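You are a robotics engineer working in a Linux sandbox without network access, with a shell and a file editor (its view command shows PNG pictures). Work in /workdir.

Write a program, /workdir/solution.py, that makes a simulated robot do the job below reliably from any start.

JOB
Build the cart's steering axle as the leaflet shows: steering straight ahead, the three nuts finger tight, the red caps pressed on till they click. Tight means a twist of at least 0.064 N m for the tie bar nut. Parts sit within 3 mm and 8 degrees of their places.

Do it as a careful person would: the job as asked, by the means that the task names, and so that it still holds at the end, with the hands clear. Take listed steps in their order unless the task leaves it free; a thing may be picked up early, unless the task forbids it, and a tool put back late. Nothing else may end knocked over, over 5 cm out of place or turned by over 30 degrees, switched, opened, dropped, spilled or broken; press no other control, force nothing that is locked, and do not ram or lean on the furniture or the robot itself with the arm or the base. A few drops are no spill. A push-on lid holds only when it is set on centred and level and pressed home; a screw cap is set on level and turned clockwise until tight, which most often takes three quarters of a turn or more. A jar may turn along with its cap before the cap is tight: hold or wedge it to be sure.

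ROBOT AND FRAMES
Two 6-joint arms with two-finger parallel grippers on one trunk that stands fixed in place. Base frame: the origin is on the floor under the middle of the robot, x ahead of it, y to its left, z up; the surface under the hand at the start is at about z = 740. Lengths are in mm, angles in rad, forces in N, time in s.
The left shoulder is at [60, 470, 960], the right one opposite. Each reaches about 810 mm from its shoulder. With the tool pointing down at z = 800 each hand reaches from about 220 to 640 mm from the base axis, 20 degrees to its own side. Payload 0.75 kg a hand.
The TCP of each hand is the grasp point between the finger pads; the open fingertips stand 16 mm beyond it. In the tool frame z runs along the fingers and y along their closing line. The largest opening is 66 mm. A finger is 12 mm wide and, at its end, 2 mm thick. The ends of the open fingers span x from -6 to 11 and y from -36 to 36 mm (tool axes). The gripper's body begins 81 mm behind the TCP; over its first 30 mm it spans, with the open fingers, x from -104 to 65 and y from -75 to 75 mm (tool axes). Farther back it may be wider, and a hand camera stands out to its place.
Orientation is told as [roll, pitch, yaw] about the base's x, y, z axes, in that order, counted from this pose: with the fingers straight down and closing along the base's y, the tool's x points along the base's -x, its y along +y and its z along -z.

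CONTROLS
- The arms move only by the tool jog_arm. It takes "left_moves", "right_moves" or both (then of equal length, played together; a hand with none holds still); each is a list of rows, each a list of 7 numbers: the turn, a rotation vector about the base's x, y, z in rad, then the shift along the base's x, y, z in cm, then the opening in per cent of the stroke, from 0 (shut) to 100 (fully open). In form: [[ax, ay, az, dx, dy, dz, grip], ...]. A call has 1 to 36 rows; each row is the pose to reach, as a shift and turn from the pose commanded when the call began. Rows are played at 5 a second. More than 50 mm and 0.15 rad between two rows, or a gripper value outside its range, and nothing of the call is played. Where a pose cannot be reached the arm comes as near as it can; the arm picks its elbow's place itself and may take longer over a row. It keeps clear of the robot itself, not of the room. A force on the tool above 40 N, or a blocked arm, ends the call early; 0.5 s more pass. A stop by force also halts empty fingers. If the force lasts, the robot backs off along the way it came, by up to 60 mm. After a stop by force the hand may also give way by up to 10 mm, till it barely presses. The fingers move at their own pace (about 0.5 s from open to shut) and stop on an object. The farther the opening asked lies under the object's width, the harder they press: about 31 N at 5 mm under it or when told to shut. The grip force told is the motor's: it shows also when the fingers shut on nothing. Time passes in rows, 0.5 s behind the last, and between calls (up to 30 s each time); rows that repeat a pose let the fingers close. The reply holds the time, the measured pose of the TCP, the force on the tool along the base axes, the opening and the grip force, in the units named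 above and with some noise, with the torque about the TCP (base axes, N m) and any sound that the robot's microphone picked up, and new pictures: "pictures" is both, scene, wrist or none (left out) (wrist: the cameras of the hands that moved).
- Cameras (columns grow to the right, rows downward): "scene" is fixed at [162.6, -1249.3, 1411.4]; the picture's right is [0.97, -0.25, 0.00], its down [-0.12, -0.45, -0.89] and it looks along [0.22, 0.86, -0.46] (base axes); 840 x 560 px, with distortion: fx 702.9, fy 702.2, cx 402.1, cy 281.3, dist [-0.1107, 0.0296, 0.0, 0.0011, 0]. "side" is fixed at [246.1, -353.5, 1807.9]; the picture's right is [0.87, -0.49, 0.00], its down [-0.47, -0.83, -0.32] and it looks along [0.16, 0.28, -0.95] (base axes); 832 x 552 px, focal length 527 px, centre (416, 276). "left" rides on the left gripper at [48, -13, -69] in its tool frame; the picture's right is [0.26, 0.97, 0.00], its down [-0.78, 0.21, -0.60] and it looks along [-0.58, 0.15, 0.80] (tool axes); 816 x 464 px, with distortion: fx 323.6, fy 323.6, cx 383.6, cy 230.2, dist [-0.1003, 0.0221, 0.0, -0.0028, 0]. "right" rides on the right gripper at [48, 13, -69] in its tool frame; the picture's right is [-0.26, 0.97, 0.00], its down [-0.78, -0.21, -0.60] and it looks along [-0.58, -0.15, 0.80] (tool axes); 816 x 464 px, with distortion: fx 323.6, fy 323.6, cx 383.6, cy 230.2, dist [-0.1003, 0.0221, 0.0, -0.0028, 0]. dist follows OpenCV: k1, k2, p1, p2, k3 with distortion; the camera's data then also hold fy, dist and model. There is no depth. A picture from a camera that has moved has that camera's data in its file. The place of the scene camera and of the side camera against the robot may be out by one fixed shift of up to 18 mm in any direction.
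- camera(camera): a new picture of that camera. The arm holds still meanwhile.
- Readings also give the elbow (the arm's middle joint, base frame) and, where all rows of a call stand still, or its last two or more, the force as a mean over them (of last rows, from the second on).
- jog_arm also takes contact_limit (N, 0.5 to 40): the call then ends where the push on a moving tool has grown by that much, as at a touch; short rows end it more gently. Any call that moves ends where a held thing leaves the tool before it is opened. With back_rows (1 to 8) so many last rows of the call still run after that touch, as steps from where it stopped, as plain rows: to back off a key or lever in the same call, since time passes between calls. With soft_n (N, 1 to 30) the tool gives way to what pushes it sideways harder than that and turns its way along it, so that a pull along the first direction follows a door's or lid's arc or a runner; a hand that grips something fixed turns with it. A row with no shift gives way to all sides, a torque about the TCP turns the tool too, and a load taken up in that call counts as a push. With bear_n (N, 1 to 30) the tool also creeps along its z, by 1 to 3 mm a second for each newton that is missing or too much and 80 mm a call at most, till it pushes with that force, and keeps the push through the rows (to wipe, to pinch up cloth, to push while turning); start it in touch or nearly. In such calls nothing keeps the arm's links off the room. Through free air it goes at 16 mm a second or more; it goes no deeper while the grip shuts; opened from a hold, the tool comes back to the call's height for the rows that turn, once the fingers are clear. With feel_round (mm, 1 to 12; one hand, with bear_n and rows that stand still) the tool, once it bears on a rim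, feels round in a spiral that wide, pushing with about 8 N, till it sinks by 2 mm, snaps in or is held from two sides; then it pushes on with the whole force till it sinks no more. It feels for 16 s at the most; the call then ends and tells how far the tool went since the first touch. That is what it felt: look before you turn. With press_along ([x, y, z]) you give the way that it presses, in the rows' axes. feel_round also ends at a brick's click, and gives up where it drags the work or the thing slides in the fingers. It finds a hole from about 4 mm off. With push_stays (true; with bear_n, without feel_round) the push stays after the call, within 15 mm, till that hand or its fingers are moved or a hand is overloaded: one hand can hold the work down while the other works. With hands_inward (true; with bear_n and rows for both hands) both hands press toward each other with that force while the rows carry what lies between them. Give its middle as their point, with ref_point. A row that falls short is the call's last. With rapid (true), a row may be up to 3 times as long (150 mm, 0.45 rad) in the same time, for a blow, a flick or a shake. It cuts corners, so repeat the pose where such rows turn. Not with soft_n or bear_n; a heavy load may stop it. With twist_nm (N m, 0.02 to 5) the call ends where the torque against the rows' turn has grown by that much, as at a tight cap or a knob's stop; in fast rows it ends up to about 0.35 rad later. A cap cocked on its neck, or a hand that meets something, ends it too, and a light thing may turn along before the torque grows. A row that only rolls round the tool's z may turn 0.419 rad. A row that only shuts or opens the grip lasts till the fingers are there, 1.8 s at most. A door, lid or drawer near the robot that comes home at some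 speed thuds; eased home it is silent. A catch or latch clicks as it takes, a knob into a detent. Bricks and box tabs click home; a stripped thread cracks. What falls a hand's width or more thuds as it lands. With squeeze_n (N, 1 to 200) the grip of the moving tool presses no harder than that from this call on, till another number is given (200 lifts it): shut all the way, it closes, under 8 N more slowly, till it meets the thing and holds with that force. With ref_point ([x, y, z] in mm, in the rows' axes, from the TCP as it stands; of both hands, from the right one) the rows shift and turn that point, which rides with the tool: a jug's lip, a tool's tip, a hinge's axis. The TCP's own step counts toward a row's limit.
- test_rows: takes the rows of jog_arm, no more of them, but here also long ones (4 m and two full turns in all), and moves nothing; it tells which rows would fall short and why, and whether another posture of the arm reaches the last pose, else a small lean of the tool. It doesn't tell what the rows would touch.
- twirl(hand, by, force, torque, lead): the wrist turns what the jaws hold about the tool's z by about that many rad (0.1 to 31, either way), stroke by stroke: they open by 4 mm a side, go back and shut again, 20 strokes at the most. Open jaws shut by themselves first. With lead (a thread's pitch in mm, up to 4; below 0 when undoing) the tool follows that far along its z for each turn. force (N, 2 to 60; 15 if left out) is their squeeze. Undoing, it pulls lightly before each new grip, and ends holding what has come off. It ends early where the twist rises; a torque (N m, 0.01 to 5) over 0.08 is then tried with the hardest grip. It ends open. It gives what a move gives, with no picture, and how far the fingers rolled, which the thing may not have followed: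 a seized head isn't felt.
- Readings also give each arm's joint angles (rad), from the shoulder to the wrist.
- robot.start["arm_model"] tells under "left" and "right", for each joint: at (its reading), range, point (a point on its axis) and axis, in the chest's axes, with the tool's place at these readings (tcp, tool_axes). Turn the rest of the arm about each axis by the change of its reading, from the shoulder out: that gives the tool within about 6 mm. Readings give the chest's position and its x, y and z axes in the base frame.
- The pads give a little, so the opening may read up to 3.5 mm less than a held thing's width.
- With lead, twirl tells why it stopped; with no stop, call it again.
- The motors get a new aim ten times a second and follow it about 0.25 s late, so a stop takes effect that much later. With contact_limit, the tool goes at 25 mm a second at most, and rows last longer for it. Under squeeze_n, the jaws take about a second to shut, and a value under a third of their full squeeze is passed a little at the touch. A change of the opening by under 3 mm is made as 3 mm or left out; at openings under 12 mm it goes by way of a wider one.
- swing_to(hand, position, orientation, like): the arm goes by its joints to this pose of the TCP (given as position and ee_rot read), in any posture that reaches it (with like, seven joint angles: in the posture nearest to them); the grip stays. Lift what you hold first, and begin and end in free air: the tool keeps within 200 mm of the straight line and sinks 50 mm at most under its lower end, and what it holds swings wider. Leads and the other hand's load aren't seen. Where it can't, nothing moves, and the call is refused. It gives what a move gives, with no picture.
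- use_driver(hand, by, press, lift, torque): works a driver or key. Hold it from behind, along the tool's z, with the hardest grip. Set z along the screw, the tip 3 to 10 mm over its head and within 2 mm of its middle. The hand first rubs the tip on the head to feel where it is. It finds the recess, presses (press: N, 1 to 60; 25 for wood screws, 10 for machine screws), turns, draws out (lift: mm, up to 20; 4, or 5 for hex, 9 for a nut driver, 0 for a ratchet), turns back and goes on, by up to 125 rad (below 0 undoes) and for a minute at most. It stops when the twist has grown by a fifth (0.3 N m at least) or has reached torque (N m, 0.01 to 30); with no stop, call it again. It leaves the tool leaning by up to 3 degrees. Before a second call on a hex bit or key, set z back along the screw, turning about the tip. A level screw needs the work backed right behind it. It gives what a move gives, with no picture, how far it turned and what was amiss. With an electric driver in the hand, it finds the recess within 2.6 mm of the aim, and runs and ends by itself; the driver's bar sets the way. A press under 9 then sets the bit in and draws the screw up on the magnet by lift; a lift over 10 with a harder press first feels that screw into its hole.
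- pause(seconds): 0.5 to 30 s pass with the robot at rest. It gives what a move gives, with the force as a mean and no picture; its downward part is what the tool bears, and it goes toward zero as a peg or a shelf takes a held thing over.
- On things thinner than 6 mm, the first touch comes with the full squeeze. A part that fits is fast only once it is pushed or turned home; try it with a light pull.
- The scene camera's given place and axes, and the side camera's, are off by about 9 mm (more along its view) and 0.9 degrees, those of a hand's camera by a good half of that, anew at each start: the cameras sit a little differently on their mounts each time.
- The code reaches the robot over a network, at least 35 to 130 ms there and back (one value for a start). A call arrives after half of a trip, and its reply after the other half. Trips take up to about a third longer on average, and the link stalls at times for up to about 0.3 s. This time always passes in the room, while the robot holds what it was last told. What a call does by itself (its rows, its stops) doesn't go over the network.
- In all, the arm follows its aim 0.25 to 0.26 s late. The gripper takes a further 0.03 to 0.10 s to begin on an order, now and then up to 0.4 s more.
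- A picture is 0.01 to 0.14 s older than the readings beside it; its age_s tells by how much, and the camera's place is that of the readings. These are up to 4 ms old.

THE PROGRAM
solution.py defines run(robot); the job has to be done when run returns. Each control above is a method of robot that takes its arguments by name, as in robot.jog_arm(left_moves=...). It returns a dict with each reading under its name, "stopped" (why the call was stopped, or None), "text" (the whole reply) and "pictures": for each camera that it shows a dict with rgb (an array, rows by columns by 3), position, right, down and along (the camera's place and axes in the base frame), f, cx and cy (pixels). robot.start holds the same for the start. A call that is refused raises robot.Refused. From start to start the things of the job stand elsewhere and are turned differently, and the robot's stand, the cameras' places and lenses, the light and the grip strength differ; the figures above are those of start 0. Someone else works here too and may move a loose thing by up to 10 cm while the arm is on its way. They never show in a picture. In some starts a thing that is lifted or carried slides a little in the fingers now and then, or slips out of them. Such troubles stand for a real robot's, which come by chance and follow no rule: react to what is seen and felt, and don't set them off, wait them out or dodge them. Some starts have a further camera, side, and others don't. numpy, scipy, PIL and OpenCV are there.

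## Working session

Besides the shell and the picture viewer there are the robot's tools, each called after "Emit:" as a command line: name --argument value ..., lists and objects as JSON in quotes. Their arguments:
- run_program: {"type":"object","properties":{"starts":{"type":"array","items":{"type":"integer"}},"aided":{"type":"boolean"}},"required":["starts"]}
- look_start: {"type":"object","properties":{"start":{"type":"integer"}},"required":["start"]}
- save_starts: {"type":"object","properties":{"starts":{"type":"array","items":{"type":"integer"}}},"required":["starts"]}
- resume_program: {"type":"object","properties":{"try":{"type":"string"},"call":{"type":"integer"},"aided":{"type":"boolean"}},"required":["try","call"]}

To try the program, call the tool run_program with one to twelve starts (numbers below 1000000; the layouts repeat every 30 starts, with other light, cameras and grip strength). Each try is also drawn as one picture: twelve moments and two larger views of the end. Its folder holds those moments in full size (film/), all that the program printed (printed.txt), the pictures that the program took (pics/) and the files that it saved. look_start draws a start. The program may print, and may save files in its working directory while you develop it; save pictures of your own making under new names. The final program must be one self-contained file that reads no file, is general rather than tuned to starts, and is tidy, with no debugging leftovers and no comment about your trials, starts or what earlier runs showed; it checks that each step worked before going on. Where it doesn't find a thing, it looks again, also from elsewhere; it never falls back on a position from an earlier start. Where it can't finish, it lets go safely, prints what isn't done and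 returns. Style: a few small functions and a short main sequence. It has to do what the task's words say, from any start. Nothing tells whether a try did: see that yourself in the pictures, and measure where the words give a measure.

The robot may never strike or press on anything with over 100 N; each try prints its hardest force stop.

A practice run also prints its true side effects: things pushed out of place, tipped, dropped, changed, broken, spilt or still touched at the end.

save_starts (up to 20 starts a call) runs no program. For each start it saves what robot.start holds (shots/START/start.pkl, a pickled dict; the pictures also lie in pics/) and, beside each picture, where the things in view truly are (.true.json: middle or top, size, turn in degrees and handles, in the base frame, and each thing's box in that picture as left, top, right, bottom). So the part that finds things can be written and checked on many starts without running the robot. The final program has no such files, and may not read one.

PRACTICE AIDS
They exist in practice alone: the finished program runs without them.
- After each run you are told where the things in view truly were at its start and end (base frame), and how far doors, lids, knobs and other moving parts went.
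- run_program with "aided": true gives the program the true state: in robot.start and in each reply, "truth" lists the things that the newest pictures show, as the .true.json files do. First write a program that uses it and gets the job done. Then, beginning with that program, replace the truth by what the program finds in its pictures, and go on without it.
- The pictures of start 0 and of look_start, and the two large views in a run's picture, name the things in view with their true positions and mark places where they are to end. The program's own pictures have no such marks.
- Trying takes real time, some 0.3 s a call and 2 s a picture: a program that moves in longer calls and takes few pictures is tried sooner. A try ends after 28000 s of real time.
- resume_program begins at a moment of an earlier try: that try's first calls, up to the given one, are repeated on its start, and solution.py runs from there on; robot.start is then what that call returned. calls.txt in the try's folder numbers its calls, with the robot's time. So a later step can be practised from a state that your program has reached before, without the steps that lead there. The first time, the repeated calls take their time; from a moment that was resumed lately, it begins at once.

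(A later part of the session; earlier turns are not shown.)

```bash
cd /workdir; cat src/j_* src/k_*; cat tools/build.py
```

```text
# ---------------------------------------------------------------- caps, nuts and steering

PITCH, SIXTH, ROLL, TWIST = 1.25, np.pi / 3, 2.62, 0.13
NUT_START, NUT_HOME, NUT_ROOM = 27.3, 20.0, 30.0
NUT_POINT = np.array([2.5, 0, PAD[2]])


def press_home(bench, cap):
    """Presses a cap with the shut fingertips, ever harder, till it clicks."""
    plan = plan_touch(bench, carry(cap.pose, Z * CAP.height))
    arm, tool = plan.arm, plan.tool
    tips = FINGERTIPS @ tool[:3, :3].T
    touching = pose(carry(cap.pose, Z * CAP.height) - np.average(tips, 0, np.exp(-2 * tips[:, 2])), tool[:3, :3])
    for forces in ((14, 22, 29), (29, 30)):
        arm.width = 0
        travel(bench, arm, shifted(touching, Z * 20), picture=True)
        seen = shifted(touching, bench.track(arm.look(), bench.beam))
        arm.slide(shifted(seen, Z * 5))
        arm.trim(shifted(seen, Z * 4), tolerance=1.5)
        for force in forces:
            if not arm.clicked:
                arm.bear(force)
                say('bear', force, gap(seen, arm.tool()) * [1, 1, 1, 57, 57, 57], arm.reply[arm.hand + '_force'], arm.clicked)  # dev
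        arm.rise(50, touch=True)
        arm.anchor()
        if arm.clicked:
            return
    check_seat(bench, arm, cap, cap.seat)
    raise Trouble('a red cap does not click')


def fit_cap(bench, seat):
    cap = fit(bench, CAP, seat)
    if not cap.fast and not any(arm.clicked for arm in bench.arms):
        press_home(bench, cap)
    cap.fast = True
    for arm in bench.arms:
        arm.clicked = False


def bites(arm):
    """Turns a nut that is held on its stud. Tells whether a light pull shows that the thread has taken."""
    if arm.q[5] > 0.6:
        arm.roll(-arm.q[5])
    arm.roll(ROLL - arm.q[5], -Z)
    low = arm.tool()
    for height in (10, 15):
        arm.slide(shifted(low, Z * height), touch=True)
        say('pull', height, gap(low, arm.tool())[:3], arm.reply[arm.hand + '_force'], arm.opening)  # dev
        risen = arm.tool()[2, 3] - low[2, 3]
        if risen < height - 4 and arm.push < -4:
            return arm.slide(low, touch=True)
        if risen > 7.5:
            break
    return False


def start_nut(bench, plan, seat):
    arm, nut = plan.arm, plan.arm.load
    next(goal for goal, _ in offers(bench, plan, seat, 6) if bites(arm))
    let_go(arm, NUT_ROOM - PLAY, HOVER)
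    check_seat(bench, arm, nut, seat)


def take_nut(bench, arm, nut, tool, higher):
    """Rolls the open hand back by whole flats of the nut, and shuts it on the nut, clear of the washer. Tells whether it has it."""
    start = arm.q[5] - (arm.q[5] + ROLL + 0.2) // SIXTH * SIXTH
    arm.roll(start - arm.q[5], pictures='wrist')
    link, height = nut.seat.host, max(nut.seat.place[2] + 2, NUT_HOME + 4.5) + higher
    shift = bench.track(arm.look(), link, 0.45)
    goal = pose(carry(link.pose, (LEVER, 0, height)) + shift, tool[:3, :3] @ turn(Z * (start - arm.joints(tool)[5])))
    arm.slide(goal @ pose(-NUT_POINT))
    arm.trim(goal, pose(NUT_POINT), 1.5, 6)
    arm.grip(0)
    say('nut taken', gap(goal, arm.tool() @ pose(NUT_POINT)) * [1, 1, 1, 57, 57, 57], 'opening', arm.opening, 'height', round(nut.seat.place[2] - NUT_HOME, 1))  # dev
    return on_nut(arm)


def on_nut(arm):
    return 11 < arm.opening < 15.5


def stroke(arm, nut, angle, proof):
    """Turns the held nut on, and draws its stud toward the steering angle meanwhile. Tells whether the twist stopped it."""
    start, height, link = arm.q[5], nut.seat.place[2], nut.seat.host
    by, step = (1.8, 0.08) if proof else (ROLL - start, 0.4 if height > NUT_HOME + 1.6 else 0.16)
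    draw = link.pose[:3, 1] * np.clip(LEVER * (angle - yaw_of(link.pose)), -4, 4) * (not proof)
    orbit = arm.tool()[:3, :3] @ (turn(Z * by) @ NUT_POINT - NUT_POINT)
    free = arm.roll(by, draw - orbit - Z * by * PITCH / (2 * np.pi), step, twist_nm=TWIST)
    nut.seat.place = (LEVER, 0, max(height - (arm.q[5] - start) * PITCH / (2 * np.pi), NUT_HOME))
    say('stroke', proof, round(arm.q[5] - start, 2), free, arm.opening, arm.reply[arm.hand + '_force'], arm.reply[arm.hand + '_torque'], nut_truth(arm))  # dev
    return not free and on_nut(arm)


def tighten(bench, nut, angle):
    """Runs a nut down by strokes of the wrist, till the twist stops a stroke and then a slow one with a new grip."""
    plan = plan_touch(bench, carry(nut.seat.host.pose, (LEVER, 0, NUT_HOME)))
    arm, tool = plan.arm, plan.tool
    arm.width, stopped, higher, misses = NUT_ROOM, False, 0.0, 0
    say('tighten', arm.hand, 'lean', round(np.degrees(angle_between(tool[:3, 2], -Z))), 'bend', arm.joints(tool)[2].round(2))  # dev
    travel(bench, arm, shifted(tool, Z * 25))
    for _ in range(22):
        if take_nut(bench, arm, nut, tool, higher):
            proof, misses = stopped, 0
            stopped = stroke(arm, nut, angle, proof)
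            nut.fast = bool(proof and stopped and nut.seat.place[2] < NUT_HOME + 2.5)
        else:
            higher, misses = np.clip(higher + (1.5 if arm.opening > 13 else -1.5), -3, 4.5), misses + 1
        arm.grip(NUT_ROOM)
        arm.rise(HOVER if nut.fast else 12, picture=nut.fast)
        if nut.fast:
            bench.track(arm.look(), nut.seat.host, 0.3)
            return
        if misses > 3:
            bench.strike_off(nut)
            raise Trouble('the nut is not on its stud')
    raise Trouble('the nut does not get tight')


def fit_nut(bench, seat):
    nut = fit_on_stud(bench, NUT, seat, start_nut)
    if not nut.fast:
        mark(bench, 'tighten')  # dev
        tighten(bench, nut, handy_angle(bench, seat.host))


def fit_on_stud(bench, kind, seat, method=slide_on):
    """Swings a link to where its stud is handy, and fits a part on that."""
    recover(bench, seat)
    angle, link = handy_angle(bench, seat.host), bench.of(YOKE)[0] if bench.tied else seat.host
    if abs(angle - yaw_of(seat.host.pose)) > 0.15 and not bench.occupant(kind, seat):
        stands_at(bench, link, angle, 0.1)
    return fit(bench, kind, seat, method)


def steer(bench, link, angle, tolerance):
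    """Swings a link to an angle by its handle, watching it, as the arm may give way before the link does."""
    plan = feasible(plan_haul(bench, link, pose(link.pose[:3, 3], turn(Z * angle))), link)
    arm, aim, way = plan.arm, yaw_of(link.pose), np.sign(angle - yaw_of(link.pose))
    take_hold(bench, link, plan)
    own, arm.load = inverse(arm.held), None
    for _ in range(30):
        left = way * (angle - yaw_of(link.pose))
        if left < tolerance / 2 or not arm.holds(plan.width) or abs(aim - yaw_of(link.pose)) > 0.5:
            break
        step = way * np.clip(left - 0.03 * (left > 0.1), 0.015, 0.3)
        aim += step
        bench.swing(link, yaw_of(link.pose) + step)
        arm.follow([arm.joints(pose(link.pose[:3, 3] + turn(Z * aim) @ own[:3, 3], link.pose[:3, :3] @ own[:3, :3]))], picture=True, touch=True)
        bench.track(arm.look(), link, 0.3)
        say('steer', round(np.degrees(aim), 1), arm.reply[arm.hand + '_force'], arm.opening)  # dev
    let_go(arm, plan.width + 5, HOVER)


def stands_at(bench, link, angle, tolerance):
    """Looks whether a link stands at an angle, and steers it there if it does not."""
    place = carry(link.pose, (40, 0, 0))
    bench.track(look_at(bench, bench.nearest_arm(place), place, 170, floor=20), link, 0.45)
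    stands = abs(yaw_of(link.pose) - angle) < tolerance
    if not stands:
        steer(bench, link, angle, tolerance)
    return stands


def set_steering(bench, angle, tolerance):
    """Sets the steering to an angle, till all three links are seen to stand so."""
    mark(bench, 'set_steering')  # dev
    for slack in np.linspace(1, 1.8, 6):
        if all([stands_at(bench, bench.of(kind)[0], angle, tolerance * slack) for kind in (YOKE, RIGHT_KNUCKLE, LEFT_KNUCKLE)]):
            return
    raise Stuck('the steering does not stay where it is set')


def links(bench):
    return [bench.of(kind)[0] for kind in LINKS]


# ---------------------------------------------------------------- the leaflet's steps

def insist(bench, step, *arguments):
    """Repeats a step till it goes through without trouble."""
    for _ in range(8):
        try:
            return step(bench, *arguments)
        except Trouble as trouble:
            reason = str(trouble)
            print(f'Trying again, as {reason}.')
    raise Stuck(reason)


def survey(bench):
    for arm in bench.arms:
        insist(bench, calibrate, arm)
    bench.find_leaflet()
    bench.take_stock(bench.views, bench.missing())
    event('survey', bench.views)  # dev
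    bench.views = []


def fit_collars(bench):
    for y in PINS:
        insist(bench, fit, COLLAR, Seat(bench.beam, (0, y, BEAM_TOP), 50))


def fit_links(bench):
    for kind, y in ((YOKE, PINS[1]), (RIGHT_KNUCKLE, PINS[0]), (LEFT_KNUCKLE, PINS[2])):
        insist(bench, fit, kind, Seat(bench.beam, (0, y, BEAM_TOP + 8), 42))


def fit_caps(bench):
    for y in PINS:
        insist(bench, fit_cap, Seat(bench.beam, (0, y, BEAM_TOP + 40), 10))


def fit_spacers(bench):
    for link in links(bench):
        insist(bench, fit_on_stud, SPACER, Seat(link, (LEVER, 0, PLATE), STUD_TOP - PLATE))


def fit_tie_bar(bench):
    def attempt(bench):
        recover(bench, seat)
        if not bench.occupant(TIE_BAR, seat):
            set_steering(bench, handy_angle(bench, seat.host), 0.012)
        fit(bench, TIE_BAR, seat)
    seat = Seat(bench.of(YOKE)[0], (LEVER, 0, 14), STUD_TOP - 14)
    insist(bench, attempt)


def fit_washers(bench):
    for link in links(bench):
        insist(bench, fit_on_stud, WASHER, Seat(link, (LEVER, 0, 18), STUD_TOP - 18, 4))


def fit_nuts(bench):
    for link in links(bench)[::-1]:
        insist(bench, fit_nut, Seat(link, (LEVER, 0, NUT_START), STUD_TOP - NUT_START))


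def fit_drawbar_pin(bench):
    insist(bench, set_steering, 0, 0.05)
    insist(bench, fit, DRAWBAR_PIN, Seat(bench.of(YOKE)[0], (-78, 0, PLATE - 30), 30))


def set_straight(bench):
    insist(bench, set_steering, 0, 0.018)


STEPS = [(survey, 'finding the parts'), (fit_collars, 'the thrust collars'), (fit_links, 'the yoke and the knuckles'),
         (fit_caps, 'the red caps'), (fit_spacers, 'the spacers'), (fit_tie_bar, 'the tie bar'), (fit_washers, 'the washers'),
         (fit_nuts, 'the nuts'), (fit_drawbar_pin, 'the drawbar pin'), (set_straight, 'steering straight ahead')]


def withdraw(bench):
    """Lays down what the hands hold and takes them clear."""
    with contextlib.suppress(Trouble):
        recover(bench)
    for arm in bench.arms:
        with contextlib.suppress(Trouble):
            park(bench, arm)


def run(robot):
    bench = Bench([Arm(robot, 'right'), Arm(robot, 'left')]) if not STATE else resumed(robot)  # dev
    bench = Bench([Arm(robot, 'right'), Arm(robot, 'left')])  # final
    for rank, (step, _) in enumerate(STEPS):
        if rank < getattr(bench, 'rank', 0): continue  # dev
        bench.rank = rank  # dev
        try:
            step(bench)
        except (Stuck, robot.Refused) as reason:
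            print(f'Stopped, as {reason}. Not done: {", ".join(words for _, words in STEPS[rank:])}.')
            break
    else:
        print('The steering axle is built.')
    withdraw(bench)
    mark(bench, 'end')  # dev
"""usage: build.py [limit_s] [extra.py] [state_file] | build.py final"""
import sys,glob,re,base64,zlib
src=''.join(open(f).read() for f in sorted(glob.glob('/workdir/src/*.py')))
a=sys.argv[1:]
if a[:1]==['final']:
    src='\n'.join(l.replace('  # final','') for l in src.split('\n') if not l.rstrip().endswith('# dev'))
else:
    src='\n'.join(l for l in src.split('\n') if not l.rstrip().endswith('# final'))
    for f in a[1:]:
        if f.endswith('.py'): src+='\n'+open(f).read()
    st=[f for f in a if f.endswith('.pkl')]
    call=int(re.search(r'state_(\d+)',st[0]).group(1)) if st else 0
    src+=open('/workdir/tools/hooks.py').read().replace('CALL0',str(call))
    src+='STATE = %r\n'%(base64.b64encode(zlib.compress(open(st[0],'rb').read())) if st else None)
    src+=open('/workdir/tools/watchdog.txt').read().replace('LIMIT_S',a[0])
    print('resume at',call)
compile(src,'solution.py','exec');open('/workdir/solution.py','w').write(src)
```

```bash
cd /workdir; cat tools/hooks.py tools/watchdog.txt tools/lib.py tools/ev.py; ls tools runs /tmp/*.py | head -300 | tr '\n' ' '; df -h /workdir | tail -1
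```

```text
# ================= development hooks =================
import pickle as _pk, io as _io, base64 as _b64, zlib as _zl, time as _tm, traceback as _tb
np.set_printoptions(precision=2, suppress=True, linewidth=200)
LOG = dict(views=[], calls=[], events=[])
CALLS = [CALL0]
class Counted:
    def __init__(s, r): s._r = r; s.start = r.start; s.Refused = r.Refused
    def __getattr__(s, n):
        f = getattr(s._r, n)
        def g(**k):
            o = f(**k); CALLS[0] += 1
            LOG['calls'].append((CALLS[0], n, k, {a: b for a, b in o.items() if a not in ('pictures',)}))
            if o.get('stopped') or any('out of reach' in a for a in o): say('CALL', n, o.get('stopped'), [a for a in o if 'out of reach' in a])
            for a in o:
                if not a.startswith(('left_', 'right_', 'left j', 'right j', 'chest', 'time_s', 'stopped', 'text', 'pictures', 'stops so far', 'truth', 'right joints allow', 'left joints allow')): say('KEY', a, o[a])
            return o
        return g
def say(*a): print(f'[{CALLS[0]} {LOG["calls"][-1][3]["time_s"] if LOG["calls"] else 0:.0f}s]', *a, flush=True)
_look0 = Arm.look
def _look(s):
    v = _look0(s); v.call, v.hand = CALLS[0], s.hand; LOG['views'].append(dumps(v)); return v
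Arm.look = _look
KINDS = {k.name: k for k in list(globals().values()) if isinstance(k, Kind)}
def _new(name): return object.__new__(globals()[name])
class _P(_pk.Pickler):
    def __init__(s, f, light): super().__init__(f); s.light = light
    def persistent_id(s, o):
        if o is _new: return ('new',)
        if isinstance(o, Kind): return ('kind', o.name)
        if isinstance(o, Counted): return ('robot',)
        if isinstance(o, View): return ('view', {k: v for k, v in o.__dict__.items() if k not in ('rgb', 'smooth', 'signals', 'fingers')})
    def reducer_override(s, o):
        for c, drop in ((Arm, ('robot', 'reply')), (Part, ()), (Seat, ()), (Bench, ('views',))):
            if isinstance(o, c): return _new, (c.__name__,), {k: v for k, v in o.__dict__.items() if k not in drop}
        return NotImplemented
Part.seat = None
Part.fast = False
def nut_truth(arm): return [(t['name'][-6:], t['centre'], t['yaw'], t['tilt']) for t in arm.reply.get('truth', []) if 'nut' in t['name'] and t['centre'][2] > 790]
Arm.lead = -SAG
Arm.clicked = False
def dumps(o):
    f = _io.BytesIO(); _P(f, True).dump(o); return f.getvalue()
def loads(b, robot=None, folder=None):
    class U(_pk.Unpickler):
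        def persistent_load(s, p):
            if p[0] == 'kind': return KINDS[p[1]]
            if p[0] == 'robot': return robot
            if p[0] == 'new': return _new
            o = object.__new__(dict(view=View, arm=Arm, part=Part, bench=Bench)[p[0]]); o.__dict__.update(p[1])
            if p[0] == 'arm':
                o.robot, o.load = robot, None
                if robot: o.read(robot.start)
            if p[0] == 'bench':
                o.views = []; o.beam = Part(BEAM, np.eye(4)); o.lost = np.zeros(3)
                for a, i in zip(o.arms, o.load): a.load = None if i is None else o.parts[i]
            if p[0] == 'view':
                o.signals = {}; o.fingers = [(FINGERS[side], o.tool @ pose(Y * side * o.opening / 2)) for side in FINGERS]
                o.__class__ = LazyView; o.folder = folder
            return o
    o = U(_io.BytesIO(b)).load()
    if isinstance(o, Bench):
        o.views = []
        for a in o.arms:
            a.robot = robot
            if robot: a.read(robot.start)
    return o
class LazyView(View):
    def __getattr__(s, n):
        if n not in ('rgb', 'smooth'): raise AttributeError(n)
        s.rgb = cv2.imread(picfile(s.folder, s.call, s.hand))[..., ::-1].copy(); s.smooth = cv2.GaussianBlur(s.rgb, (0, 0), 0.9)
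        return s.__dict__[n]
def mark(bench, name):
    say('MARK', name); open(f'state_{CALLS[0]:04d}.pkl', 'wb').write(dumps(bench))
def event(*a): LOG['events'].append(dumps((CALLS[0], *a)))
def resumed(robot):
    b = loads(_zl.decompress(_b64.b64decode(STATE)), robot)
    if 'fixup' in globals(): fixup(b)
    return b
_inner_run = run
def run(robot):
    try: _inner_run(Counted(robot))
    except BaseException: _tb.print_exc()
    finally: open('log.pkl', 'wb').write(dumps(LOG))

import threading as _th, os as _os, sys as _sys, time as _time, ctypes as _ct
_plain_run = run
def run(robot, limit=LIMIT_S):
    main = _th.get_ident(); done = _th.Event()
    def dog():
        if not done.wait(limit):
            print('WATCHDOG', flush=True)
            _ct.pythonapi.PyThreadState_SetAsyncExc(_ct.c_ulong(main), _ct.py_object(KeyboardInterrupt))
            if not done.wait(90): _os._exit(3)
    _th.Thread(target=dog, daemon=True).start()
    t = _time.time()
    try: _plain_run(robot)
    finally:
        done.set(); print('real s', round(_time.time() - t), 'cpu s', round(_time.process_time()))
import glob,pickle,sys,time,os
for _f in sorted(glob.glob('/workdir/src/*.py')): exec(compile(open(_f).read(),_f,'exec'))
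np.set_printoptions(precision=2,suppress=True,linewidth=200)
def draw(v,Es,s=1,gamma=.6):
    im=cv2.resize((255*(v.rgb[...,::-1]/255.)**gamma).astype('uint8'),None,fx=s,fy=s,interpolation=cv2.INTER_CUBIC)
    for (own,n,pl,f),T in Es:
      for a,b,k in zip(v.pixels(carry(T,own)),v.distort(pl),f):
        a=tuple(((a+.5)*s-.5).round().astype(int))
        if k: cv2.line(im,a,tuple(((b+.5)*s-.5).round().astype(int)),(0,0,255))
        cv2.circle(im,a,0 if s<3 else 1,(0,255,0) if k else (255,0,255),-1)
    return im[::-1,::-1].copy()
def tile(ims,path='/workdir/v/a.png',width=1700):
    rows=[[]]
    for i in ims:
        if rows[-1] and sum(a.shape[1] for a in rows[-1])+i.shape[1]>width: rows.append([])
        rows[-1].append(i)
    W=max(sum(i.shape[1] for i in r) for r in rows);out=[]
    for r in rows:
        H=max(i.shape[0] for i in r);a=np.hstack([np.pad(i,((0,H-len(i)),(0,0),(0,0))) for i in r]);out.append(np.pad(a,((0,2),(0,W-a.shape[1]),(0,0))))
    cv2.imwrite(path,np.vstack(out))
def dataset(run,hand,tags=('view',)):
    d=pickle.load(open(f'/workdir/runs/{run}/log.pkl','rb'))
    class R: start={**d['log'][0],'arm_model':d['model']}
    arm=Arm(R,hand);V=[]
    for e in d['log']:
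        if e['hand']==hand and e['tag'] in tags and 'img' in e:
            arm.read({**e,'pictures':{hand:{**e['cam'],'rgb':cv2.imread(f'/workdir/runs/{run}/'+e['img'])[...,::-1]}}});V.append(arm.look())
    return arm,V
RUNS=['006_start0','007_start13','007_start22','007_start34','007_start47']
import json
def truth(n):
    th={}
    for f in sorted(glob.glob(f'/workdir/shots/{n%30}/pics/*.true.json')):
        for t in json.load(open(f))['things']: th[t['name'],tuple(t['centre'])]=t
    o=np.array([t['centre'] for t in th.values() if t['name']=='steering tie bar'][0])-[151,0,16]
    return [{**t,'p':np.array(t['centre'])-o} for t in th.values()]
def calibrated(run):
    E=pickle.load(open('/workdir/v/errs.pkl','rb'));out=[]
    for hand in('left','right'):
        arm,V=dataset(run,hand);arm.errors=E[run,hand]
        for v in V: arm.place_view(v)
        out+=V
    return out
def sees(v,p,m=15): return bool(v.inside(v.pixels(p),m)) and np.isinf(cast(v.eye,unit(p+np.array([[0,0,0],[12,0,0],[-12,0,0],[0,12,0],[0,-12,0]])-v.eye),v.fingers)[0]).all()
def crop(v,p,r=20,n=120):
    u=v.pixels(p);k=r*323/carry(inverse(v.camera),p)[2]/n*2
    M=np.array([[-k,0,u[0]+k*n/2],[0,-k,u[1]+k*n/2]])
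    return cv2.warpAffine((v.rgb*v.balance()).clip(0,255).astype('uint8')[...,::-1],M,(n,n),flags=cv2.INTER_CUBIC|cv2.WARP_INVERSE_MAP)
def sweep(V,P,n=12,q=50):
    mid=P.reshape(-1,3).mean(0);st=[]
    for v in sorted(V,key=lambda v:norm(v.eye-mid)):
        u=v.pixels(P);ok=v.inside(u)&(norm(v.flat(P),axis=-1)<1.8)
        if ok.mean()<.15: continue
        s=P[::4,::4];free=np.isinf(cast(v.eye,unit(s.reshape(-1,3)-v.eye),v.fingers)[0]).reshape(s.shape[:2])
        ok&=cv2.resize(cv2.erode(free.astype('uint8'),np.ones((3,3))),P.shape[1::-1],interpolation=0)>0
        if ok.mean()<.15: continue
        st.append(np.where(ok[...,None],v.sample(v.rgb,u)*v.balance(),np.nan).astype('f4'))
        if len(st)>=n: break
    st=np.sort(np.array(st),0);k=(np.isfinite(st).sum(0,keepdims=True)-1).clip(0)*q//100
    return np.nan_to_num(np.take_along_axis(st,k,0)[0]).clip(0,255).astype('uint8')[...,::-1].copy()
def top(V,x0,x1,y0,y1,z,s,T=np.eye(4),tick=20,gamma=1,**k):
    A,B=np.meshgrid(np.arange(x1,x0,-1/s),np.arange(y1,y0,-1/s),indexing='ij')
    im=(255*(sweep(V,carry(T,np.stack([A,B,0*A+z],-1)),**k)/255.)**gamma).astype('uint8')
    for x in range(-(-x0//tick)*tick,x1,tick): cv2.line(im,(0,int((x1-x)*s)),(8,int((x1-x)*s)),(0,255,0));cv2.putText(im,str(x),(9,int((x1-x)*s)+4),0,.35,(255,0,0))
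    for y in range(-(-y0//tick)*tick,y1,tick): cv2.line(im,(int((y1-y)*s),0),(int((y1-y)*s),8),(0,255,0));cv2.putText(im,str(y),(int((y1-y)*s)-10,18),0,.35,(255,0,0))
    return im
def overlay(v,kind,T,scene,r=None,n=240,reach=2.5):
    p=carry(T,kind.middle);u=v.pixels(p);k=(r or kind.radius*1.4)*323/carry(inverse(v.camera),p)[2]/n*2
    M=np.array([[-k,0,u[0]+k*n/2],[0,-k,u[1]+k*n/2]])
    im=cv2.warpAffine((255*((v.rgb*v.balance()).clip(0,255)/255)**.7).astype('uint8')[...,::-1],M,(n,n),flags=cv2.INTER_CUBIC|cv2.WARP_INVERSE_MAP)
    own,nn,pl,f=v.edges(kind.solids,T,scene+[(kind.solids,T)],reach);to=lambda a:tuple(((M[:,2]-a)/k).round().astype(int))
    for a,b,g in zip(v.pixels(carry(T,own)),v.distort(pl),f):
        if g: cv2.line(im,to(a),to(b),(0,0,255))
        cv2.circle(im,to(a),0,(0,255,0) if g else (255,0,255),-1)
    return im
exec(open('/workdir/tools/hooks.py').read().replace('CALL0','0'))
def folder(r): return sorted(glob.glob(f'/workdir/runs/{r}*'))[0]
def getlog(r):
    f=folder(r);L=loads(open(f+'/log.pkl','rb').read(),None,f);L['events']=[loads(e,None,f) for e in L['events']];return L
def getstate(r,n=None):
    f=folder(r);return loads(open(f+f'/state_{n:04d}.pkl' if n else sorted(glob.glob(f+'/state_*'))[0],'rb').read(),None,f)
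def surveyed(r): return [e[2] for e in getlog(r)['events'] if e[1]=='survey'][0]
_PF={}
def picfile(f,call,hand):
    if f not in _PF:
        L=loads(open(f+'/log.pkl','rb').read(),None,f);cs=[c[0] for c in L['calls'] if c[1]=='camera' or 'pictures' in c[2]]
        fs=[p for p in sorted(glob.glob(f+'/pics/*.png'),key=lambda p:int(os.path.basename(p).split('_')[0])) if 'left' in p or 'right' in p]
        _PF[f]=dict(zip(cs[::-1],fs[::-1]))
    return _PF[f].get(call,f+f'/pics/000_{hand}.png')
def joints_log(r,hand,a,b):
    L=getlog(r);arm=[x for x in getstate(r).arms if x.hand==hand][0];out=[]
    for n,name,k,o in L['calls']:
        arm.read(o);out.append((n,k,arm.q.copy(),arm.tool(),o))
    return arm,[x for x in out if a<=x[0]<=b]
def commands_log(r,hand):
    arm,J=joints_log(r,hand,0,1e9);cmd=forward([a for a in getstate(r).arms if a.hand==hand][0].command);out=[]
    for n,k,q,T,o in J:
        if hand+'_moves' in k:
            C=backward(np.array([pose(cmd[:3,3]+np.array(r[3:6])*10,turn(r[:3])@cmd[:3,:3]) for r in k[hand+'_moves']]));cmd=forward(C[-1])
            if o['stopped']: cmd=forward(q)
            out.append((n,C,q,T,o))
    return arm,out
"""ev.py RUN TAG[,TAG] [first last] [-k kind] [-e]: overlays of logged events"""
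exec(open('/workdir/tools/lib.py').read())
a=sys.argv[1:];ev='-e' in a;kd=a[a.index('-k')+1] if '-k' in a else '';n=int(a[a.index('-n')+1]) if '-n' in a else 200
lo,hi=(int(a[2]),int(a[3])) if len(a)>3 and a[2].isdigit() else (0,1e9)
ims=[]
for r in a[0].split(','):
  for e in getlog(r)['events']:
    if e[1] in a[1].split(',') and lo<=e[0]<=hi and kd in e[2].name:
        _,tag,kind,T,views,parts,i=e;scene=[(JIG,np.eye(4))]+[(p.kind.solids,p.pose) for j,p in enumerate(parts) if j!=i]
        for v in views:
            im=overlay(v,kind,T,scene,r=kind.radius*(1.8 if kind.turns>1 else 1.1),n=n if kind.turns>1 else 2*n);cv2.putText(im,f'{r[-2:]} {e[0]} {tag}',(2,12),0,.4,(255,255,255));ims.append(im)
            if ev:
                P=Patch(v,carry(T,kind.middle),kind.radius*1.8,scene);x=P.channels.transpose(1,2,0).clip(0,255).astype('uint8')[...,::-1]
                y=np.repeat(((P.evidence(kind.colour)+1)*127).astype('uint8')[...,None],3,2);ims.append(cv2.resize(np.vstack([x,y]),(len(im)//2,len(im))))
tile(ims)
/tmp/b1.py /tmp/c1.py /tmp/c2.py /tmp/c3.py /tmp/cal.py /tmp/cal2.py /tmp/cal3.py /tmp/cal3b.py /tmp/cal4.py /tmp/cal5.py /tmp/crop.py /tmp/dry.py /tmp/e1.py /tmp/e2.py /tmp/e3.py /tmp/e4.py /tmp/f1.py /tmp/f2.py /tmp/f3.py /tmp/fm.py /tmp/fr.py /tmp/fr2.py /tmp/fr3.py /tmp/fr4.py /tmp/h1.py /tmp/j1.py /tmp/j2.py /tmp/k1.py /tmp/k2.py /tmp/k3.py /tmp/k4.py /tmp/k5.py /tmp/k6.py /tmp/k7.py /tmp/k8.py /tmp/o.py /tmp/p1.py /tmp/p2.py /tmp/rk4.py /tmp/s1.py /tmp/s2.py /tmp/s3.py /tmp/sheet.py /tmp/st.py /tmp/x6.py  runs: 003_start0 004_start0 005_start0 005_start13 005_start22 006_start0 007_start13 007_start22 007_start34 007_start47 008_start0 008_start15 008_start23 008_start24 008_start4 008_start7 009_start0 010_start0 011_start0 012_start0 013_start0 014_start0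 015_start0 016_start0 017_start0 018_start0 019_start0 020_start0 021_start0 022_start0 023_start0 024_start0 024_start11 024_start13 024_start15 024_start23 024_start24 024_start4 024_start7 025_start0  tools: build.py dry.py ev.py exp.sh exp1.py fingerfit.py fitkin.py geo.py hooks.py jigfit.py kin.py lib.py mock.py o2.py ortho.py r1.py redo.py sfm.py shape.py sub.py watchdog.txt x1.py x2.py x3.py x4.py x5.py x_survey.py /dev/vda        252G  4.2G   77G   6% /
```

```bash
cd /workdir; for f in /tmp/k8.py /tmp/k5.py /tmp/k2.py tools/sub.py tools/dry.py /tmp/rk4.py; do echo "### $f"; cat $f; done; ls runs/024_start0 | head -20; ls runs/024_start0 | wc -l; ls runs/024_start0/*.pkl | tr '\n' ' '
```

```text
### /tmp/k8.py
exec(open('/workdir/tools/lib.py').read())
if len(sys.argv)>1: exec(sys.argv[1])
rows={};rng=np.random.default_rng(0)
for s in (0,4,7,11,13,15,23,24):
  r=f'024_start{s}';C=[];seen=set()
  for e in getlog(r)['events']:
    if e[1]=='examine':
        key=(e[2].name,tuple((e[3][:2,3]/8).round()))
        if key in seen or (s,e[0]) in ((0,155),(23,147),(11,45)): continue
        seen.add(key);C.append(('ex',e[0],e[2],e[3],e[4],[(JIG,np.eye(4))]+[(p.kind.solids,p.pose) for j,p in enumerate(e[5]) if j!=e[6]]))
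  V=surveyed(r);b=getstate(r)
  for s2,kind,p in ((7,NUT,(82,-386.5,3.9)),(13,SPACER,(-54.1,306.1,5)),(24,SPACER,(-150.1,172.8,-7)),(24,NUT,(-84.9,-337.6,4)),(23,SPACER,(2.3,438.8,-7)),(11,COLLAR,(31.6,420,4))):
    if s2==s: b.parts.append(Part(kind,posed(kind,np.array(p),np.eye(3))))
  for p in b.parts[1:]: C.append(('su',0,p.kind,p.pose,best_views(V,p.middle,b.scene(p),3),b.scene(p)))
  for tag,n,kind,T,views,sc in C:
    def score(T,sc):
        o,a=agreement(kind,T[None],[Patch(v,carry(T,kind.middle),kind.radius+15,sc) for v in views])[:,0];return o/max(a,1)
    d=turn(Z*rng.uniform(0,6.3))@X*(kind.radius*2+8)
    rows.setdefault((kind.name[-7:],tag),[]).append((score(T,sc),score(shifted(T,d),sc+[(kind.solids,T)]),s,n))
for k,r in sorted(rows.items()):
    r=np.array(r);print(k,len(r),'true',np.percentile(r[:,0],[0,10,50]),'false',np.percentile(r[:,1],[50,90,100]),'worst',r[np.argsort(r[:,0])[:2],2:].astype(int).tolist())
### /tmp/k5.py
exec(open('/workdir/tools/lib.py').read())
ims=[]
for s,kind,place in ((7,NUT,(83,-385,4)),(13,SPACER,(-54,306,5)),(24,SPACER,(-150,173,-7)),(24,NUT,(-85,-337,4)),(23,SPACER,(2,439,-7)),(11,COLLAR,(32,419,4))):
    r=f'024_start{s}';V=surveyed(r);b=getstate(r);place=np.array(place,float)
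    sc=b.scene();S=sightings(kind.colour,5,V,sc);print(s,kind.name,len(S),S[:9,:2].round().tolist())
    near=S[norm(S-place,axis=1).argmin()] if len(S) else place
    if norm(near-place)<25: place=near
    vs=best_views(V,place,sc,3);T,score,m=locate(kind,place,12,vs,sc,b.relief());print('   at',place,len(vs),[round(norm(v.eye-place)) for v in vs],carry(T,kind.middle),score,np.degrees(angle_between(T[:3,2],Z)))
    for v in vs:
        im=overlay(v,kind,T,sc,r=kind.radius*2.5,n=180);cv2.putText(im,f'{s}',(2,12),0,.4,(255,255,255));ims.append(im)
        P=Patch(v,carry(T,kind.middle),kind.radius*2.5,sc);x=P.channels.transpose(1,2,0).clip(0,255).astype('uint8')[...,::-1]
        y=np.repeat(((P.evidence(kind.colour)+1)*127).astype('uint8')[...,None],3,2);ims.append(cv2.resize(np.vstack([x,y]),(len(im)//2,len(im))))
tile(ims)
### /tmp/k2.py
exec(open('/workdir/tools/lib.py').read())
from collections import Counter
for s in (0,4,7,11,13,15,23,24):
    b=getstate(f'024_start{s}/'[:-1]+'') if False else loads(open(sorted(glob.glob(f'/workdir/runs/024_start{s}/state_*'))[0],'rb').read())
    print(s,'missing',[k.name for k in b.missing()], 'z',[a.errors[:3] for a in b.arms])
    print('   ',' | '.join(f"{p.kind.name[-7:]} {p.middle[0]:.0f},{p.middle[1]:.0f} t{np.degrees(p.tilt):.0f}" for p in b.parts if p.kind is not WASHER))
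### tools/sub.py
def sub(f,a,b):
    f='/workdir/src/'+[x for x in __import__('os').listdir('/workdir/src') if x.startswith(f)][0] if len(f)==1 else f
    s=open(f).read();assert s.count(a)==1,(f,s.count(a),a);open(f,'w').write(s.replace(a,b))
def cut(f,a,b,new):
    f='/workdir/src/'+[x for x in __import__('os').listdir('/workdir/src') if x.startswith(f)][0] if len(f)==1 else f
    s=open(f).read();assert s.count(a)==1,(f,s.count(a),a);i=s.index(a);j=s.index(b,i+1) if b else len(s);open(f,'w').write(s[:i]+new+s[j:])
### tools/dry.py
"""Dry run of the built solution against a mock with joint play and sag (no contact, no real pictures): catches crashes only."""
import sys,re,os,tempfile,importlib.util
sys.path.insert(0,'/workdir/tools');import mock
spec=importlib.util.spec_from_file_location('m','/workdir/solution.py');m=importlib.util.module_from_spec(spec);spec.loader.exec_module(m)
import numpy as np
B=m.loads(m._zl.decompress(m._b64.b64decode(m.STATE)));A={a.hand:a for a in B.arms}
class M(mock.Mock):
    def __init__(s):
        super().__init__();s.s0=s.start;s.c={h:a.command.copy() for h,a in A.items()};s.q={h:a.q.copy() for h,a in A.items()};s.sync()
    def sync(s):
        for h,a in A.items(): T=m.forward(s.q[h]);s.p[h]=T[:3,3]+a.mounted;s.R[h]=T[:3,:3]
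    def jog_arm(s,left_moves=None,right_moves=None,pictures=None,**k):
        hs=[]
        for h,rows in(('left',left_moves),('right',right_moves)):
            if rows is None: continue
            a=np.array([[0]*7]+rows,float);assert 1<=len(rows)<=36;assert np.linalg.norm(np.diff(a[:,3:6],axis=0),axis=1).max()<=5.0001
            T=m.forward(s.c[h])
            for r in a[1:]:
                s.c[h]=m.backward(m.pose(T[:3,3]+r[3:6]*10,m.turn(r[:3])@T[:3,:3]));s.q[h]=np.clip(s.q[h],s.c[h]+m.SAG-m.FRICTION,s.c[h]+m.SAG+m.FRICTION)
            s.g[h]=max(a[-1,6]*.66,13);hs.append(h)
        s.sync();return {**s.reply(hs if pictures else ()),**({'heard':'snap'} if 'bear_n' in k else {}),**({'stopped':'twist'} if 'twist_nm' in k and len(left_moves or right_moves)>20 else {})}
    def swing_to(s,hand,position,orientation,like):
        h=hand;s.c[h]=m.backward(m.pose(np.array(position)-A[h].mounted,m.Rotation.from_euler('xyz',orientation).as_matrix()@m.DOWN));s.q[h]=np.clip(s.q[h],s.c[h]+m.SAG-m.FRICTION,s.c[h]+m.SAG+m.FRICTION);s.sync();return s.reply()
r0=M()
class W:
    Refused=r0.Refused;start=r0.reply()
    def __getattr__(s,n): return getattr(r0,n)
m.examine=lambda *a:None
def ch(bench,arm,w): arm.look();arm.opening=w
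m.check_hold=ch;m.Arm.holds=lambda s,w:True
_t=m.Bench.track
def tr(s,v,h,*x):
    a=m.yaw_of(h.pose);_t(s,v,h);s.swing(h,a);return np.zeros(3)
m.Bench.track=tr
_c=m.seat_score
m.seat_score=lambda *a:(_c(*a),1)[1]
_b=m.bites
m.bites=lambda a:(_b(a),True)[1]
os.chdir(tempfile.mkdtemp());m.run(W())
### /tmp/rk4.py
def fixup(b):
    b.rank = 1
    for a in b.arms:
        a.lead = -SAG; a.anchor()
calls.txt
film
film.png
log.pkl
pics
printed.txt
solution.py
state_0035.pkl
state_0048.pkl
state_0067.pkl
state_0111.pkl
state_0131.pkl
state_0153.pkl
state_0155.pkl
state_0180.pkl
state_0202.pkl
state_0215.pkl
state_0241.pkl
state_0323.pkl
state_0346.pkl
43
runs/024_start0/log.pkl runs/024_start0/state_0035.pkl runs/024_start0/state_0048.pkl runs/024_start0/state_0067.pkl runs/024_start0/state_0111.pkl runs/024_start0/state_0131.pkl runs/024_start0/state_0153.pkl runs/024_start0/state_0155.pkl runs/024_start0/state_0180.pkl runs/024_start0/state_0202.pkl runs/024_start0/state_0215.pkl runs/024_start0/state_0241.pkl runs/024_start0/state_0323.pkl runs/024_start0/state_0346.pkl runs/024_start0/state_0359.pkl runs/024_start0/state_0390.pkl runs/024_start0/state_0422.pkl runs/024_start0/state_0449.pkl runs/024_start0/state_0465.pkl runs/024_start0/state_0505.pkl runs/024_start0/state_0522.pkl runs/024_start0/state_0540.pkl runs/024_start0/state_0580.pkl runs/024_start0/state_0594.pkl runs/024_start0/state_0612.pkl runs/024_start0/state_0627.pkl runs/024_start0/state_0648.pkl runs/024_start0/state_0734.pkl runs/024_start0/state_0753.pkl runs/024_start0/state_0805.pkl runs/024_start0/state_0956.pkl runs/024_start0/state_1100.pkl runs/024_start0/state_1242.pkl runs/024_start0/state_1396.pkl runs/024_start0/state_1518.pkl runs/024_start0/state_1660.pkl runs/024_start0/state_1796.pkl 
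```

```bash
cd /workdir; grep -n "MARK\|Trying\|Stopped\|real s" runs/024_start15/printed.txt | cut -c1-150 | head -90; tail -3 runs/024_start15/printed.txt
```

```text
1:[38 126s] MARK thrust collar
9:[51 180s] MARK thrust collar
24:[70 217s] MARK thrust collar
32:[84 246s] MARK thrust collar
47:[103 281s] MARK thrust collar
66:[130 325s] MARK yoke
81:[153 366s] MARK right knuckle
103:[182 415s] MARK left knuckle
118:[201 450s] MARK red cap
134:[223 490s] MARK red cap
150:[249 531s] MARK red cap
166:[271 571s] MARK spacer
174:[284 599s] MARK spacer
201:[321 662s] MARK spacer
209:[335 692s] MARK spacer
234:[369 758s] MARK spacer
248:[388 788s] MARK set_steering
285:[426 860s] MARK tie bar
292:Trying again, as the right arm was stopped on its way.
301:Trying again, as the tie bar is not in its seat.
302:[440 893s] MARK set_steering
306:[443 900s] MARK tie bar
319:[460 935s] MARK washer
331:[474 959s] MARK washer
361:[508 1016s] MARK washer
369:[521 1043s] MARK washer
371:Trying again, as the washer is not where it was seen.
372:[524 1056s] MARK washer
384:[541 1085s] MARK nut
392:[555 1118s] MARK nut
400:[568 1147s] MARK nut
412:[589 1186s] MARK tighten
458:[669 1339s] MARK nut
470:[688 1374s] MARK tighten
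483:Trying again, as the nut is not on its stud.
485:[722 1429s] MARK nut
561:Trying again, as the nut does not go on its pin.
573:[875 1742s] MARK nut
651:Trying again, as the nut does not go on its pin.
654:[1006 1979s] MARK nut
666:[1024 2011s] MARK tighten
719:Trying again, as the nut is not on its stud.
720:[1142 2172s] MARK nut
721:Trying again, as no hand can take the nut.
722:[1148 2193s] MARK nut
723:Trying again, as no hand can take the nut.
724:[1148 2193s] MARK nut
725:Trying again, as no hand can take the nut.
726:[1148 2193s] MARK nut
727:Trying again, as no hand can take the nut.
728:Stopped, as no hand can take the nut. Not done: the nuts, the drawbar pin, steering straight ahead.
729:[1150 2209s] MARK end
730:real s 3856 cpu s 222
Stopped, as no hand can take the nut. Not done: the nuts, the drawbar pin, steering straight ahead.
[1150 2209s] MARK end
real s 3856 cpu s 222
```

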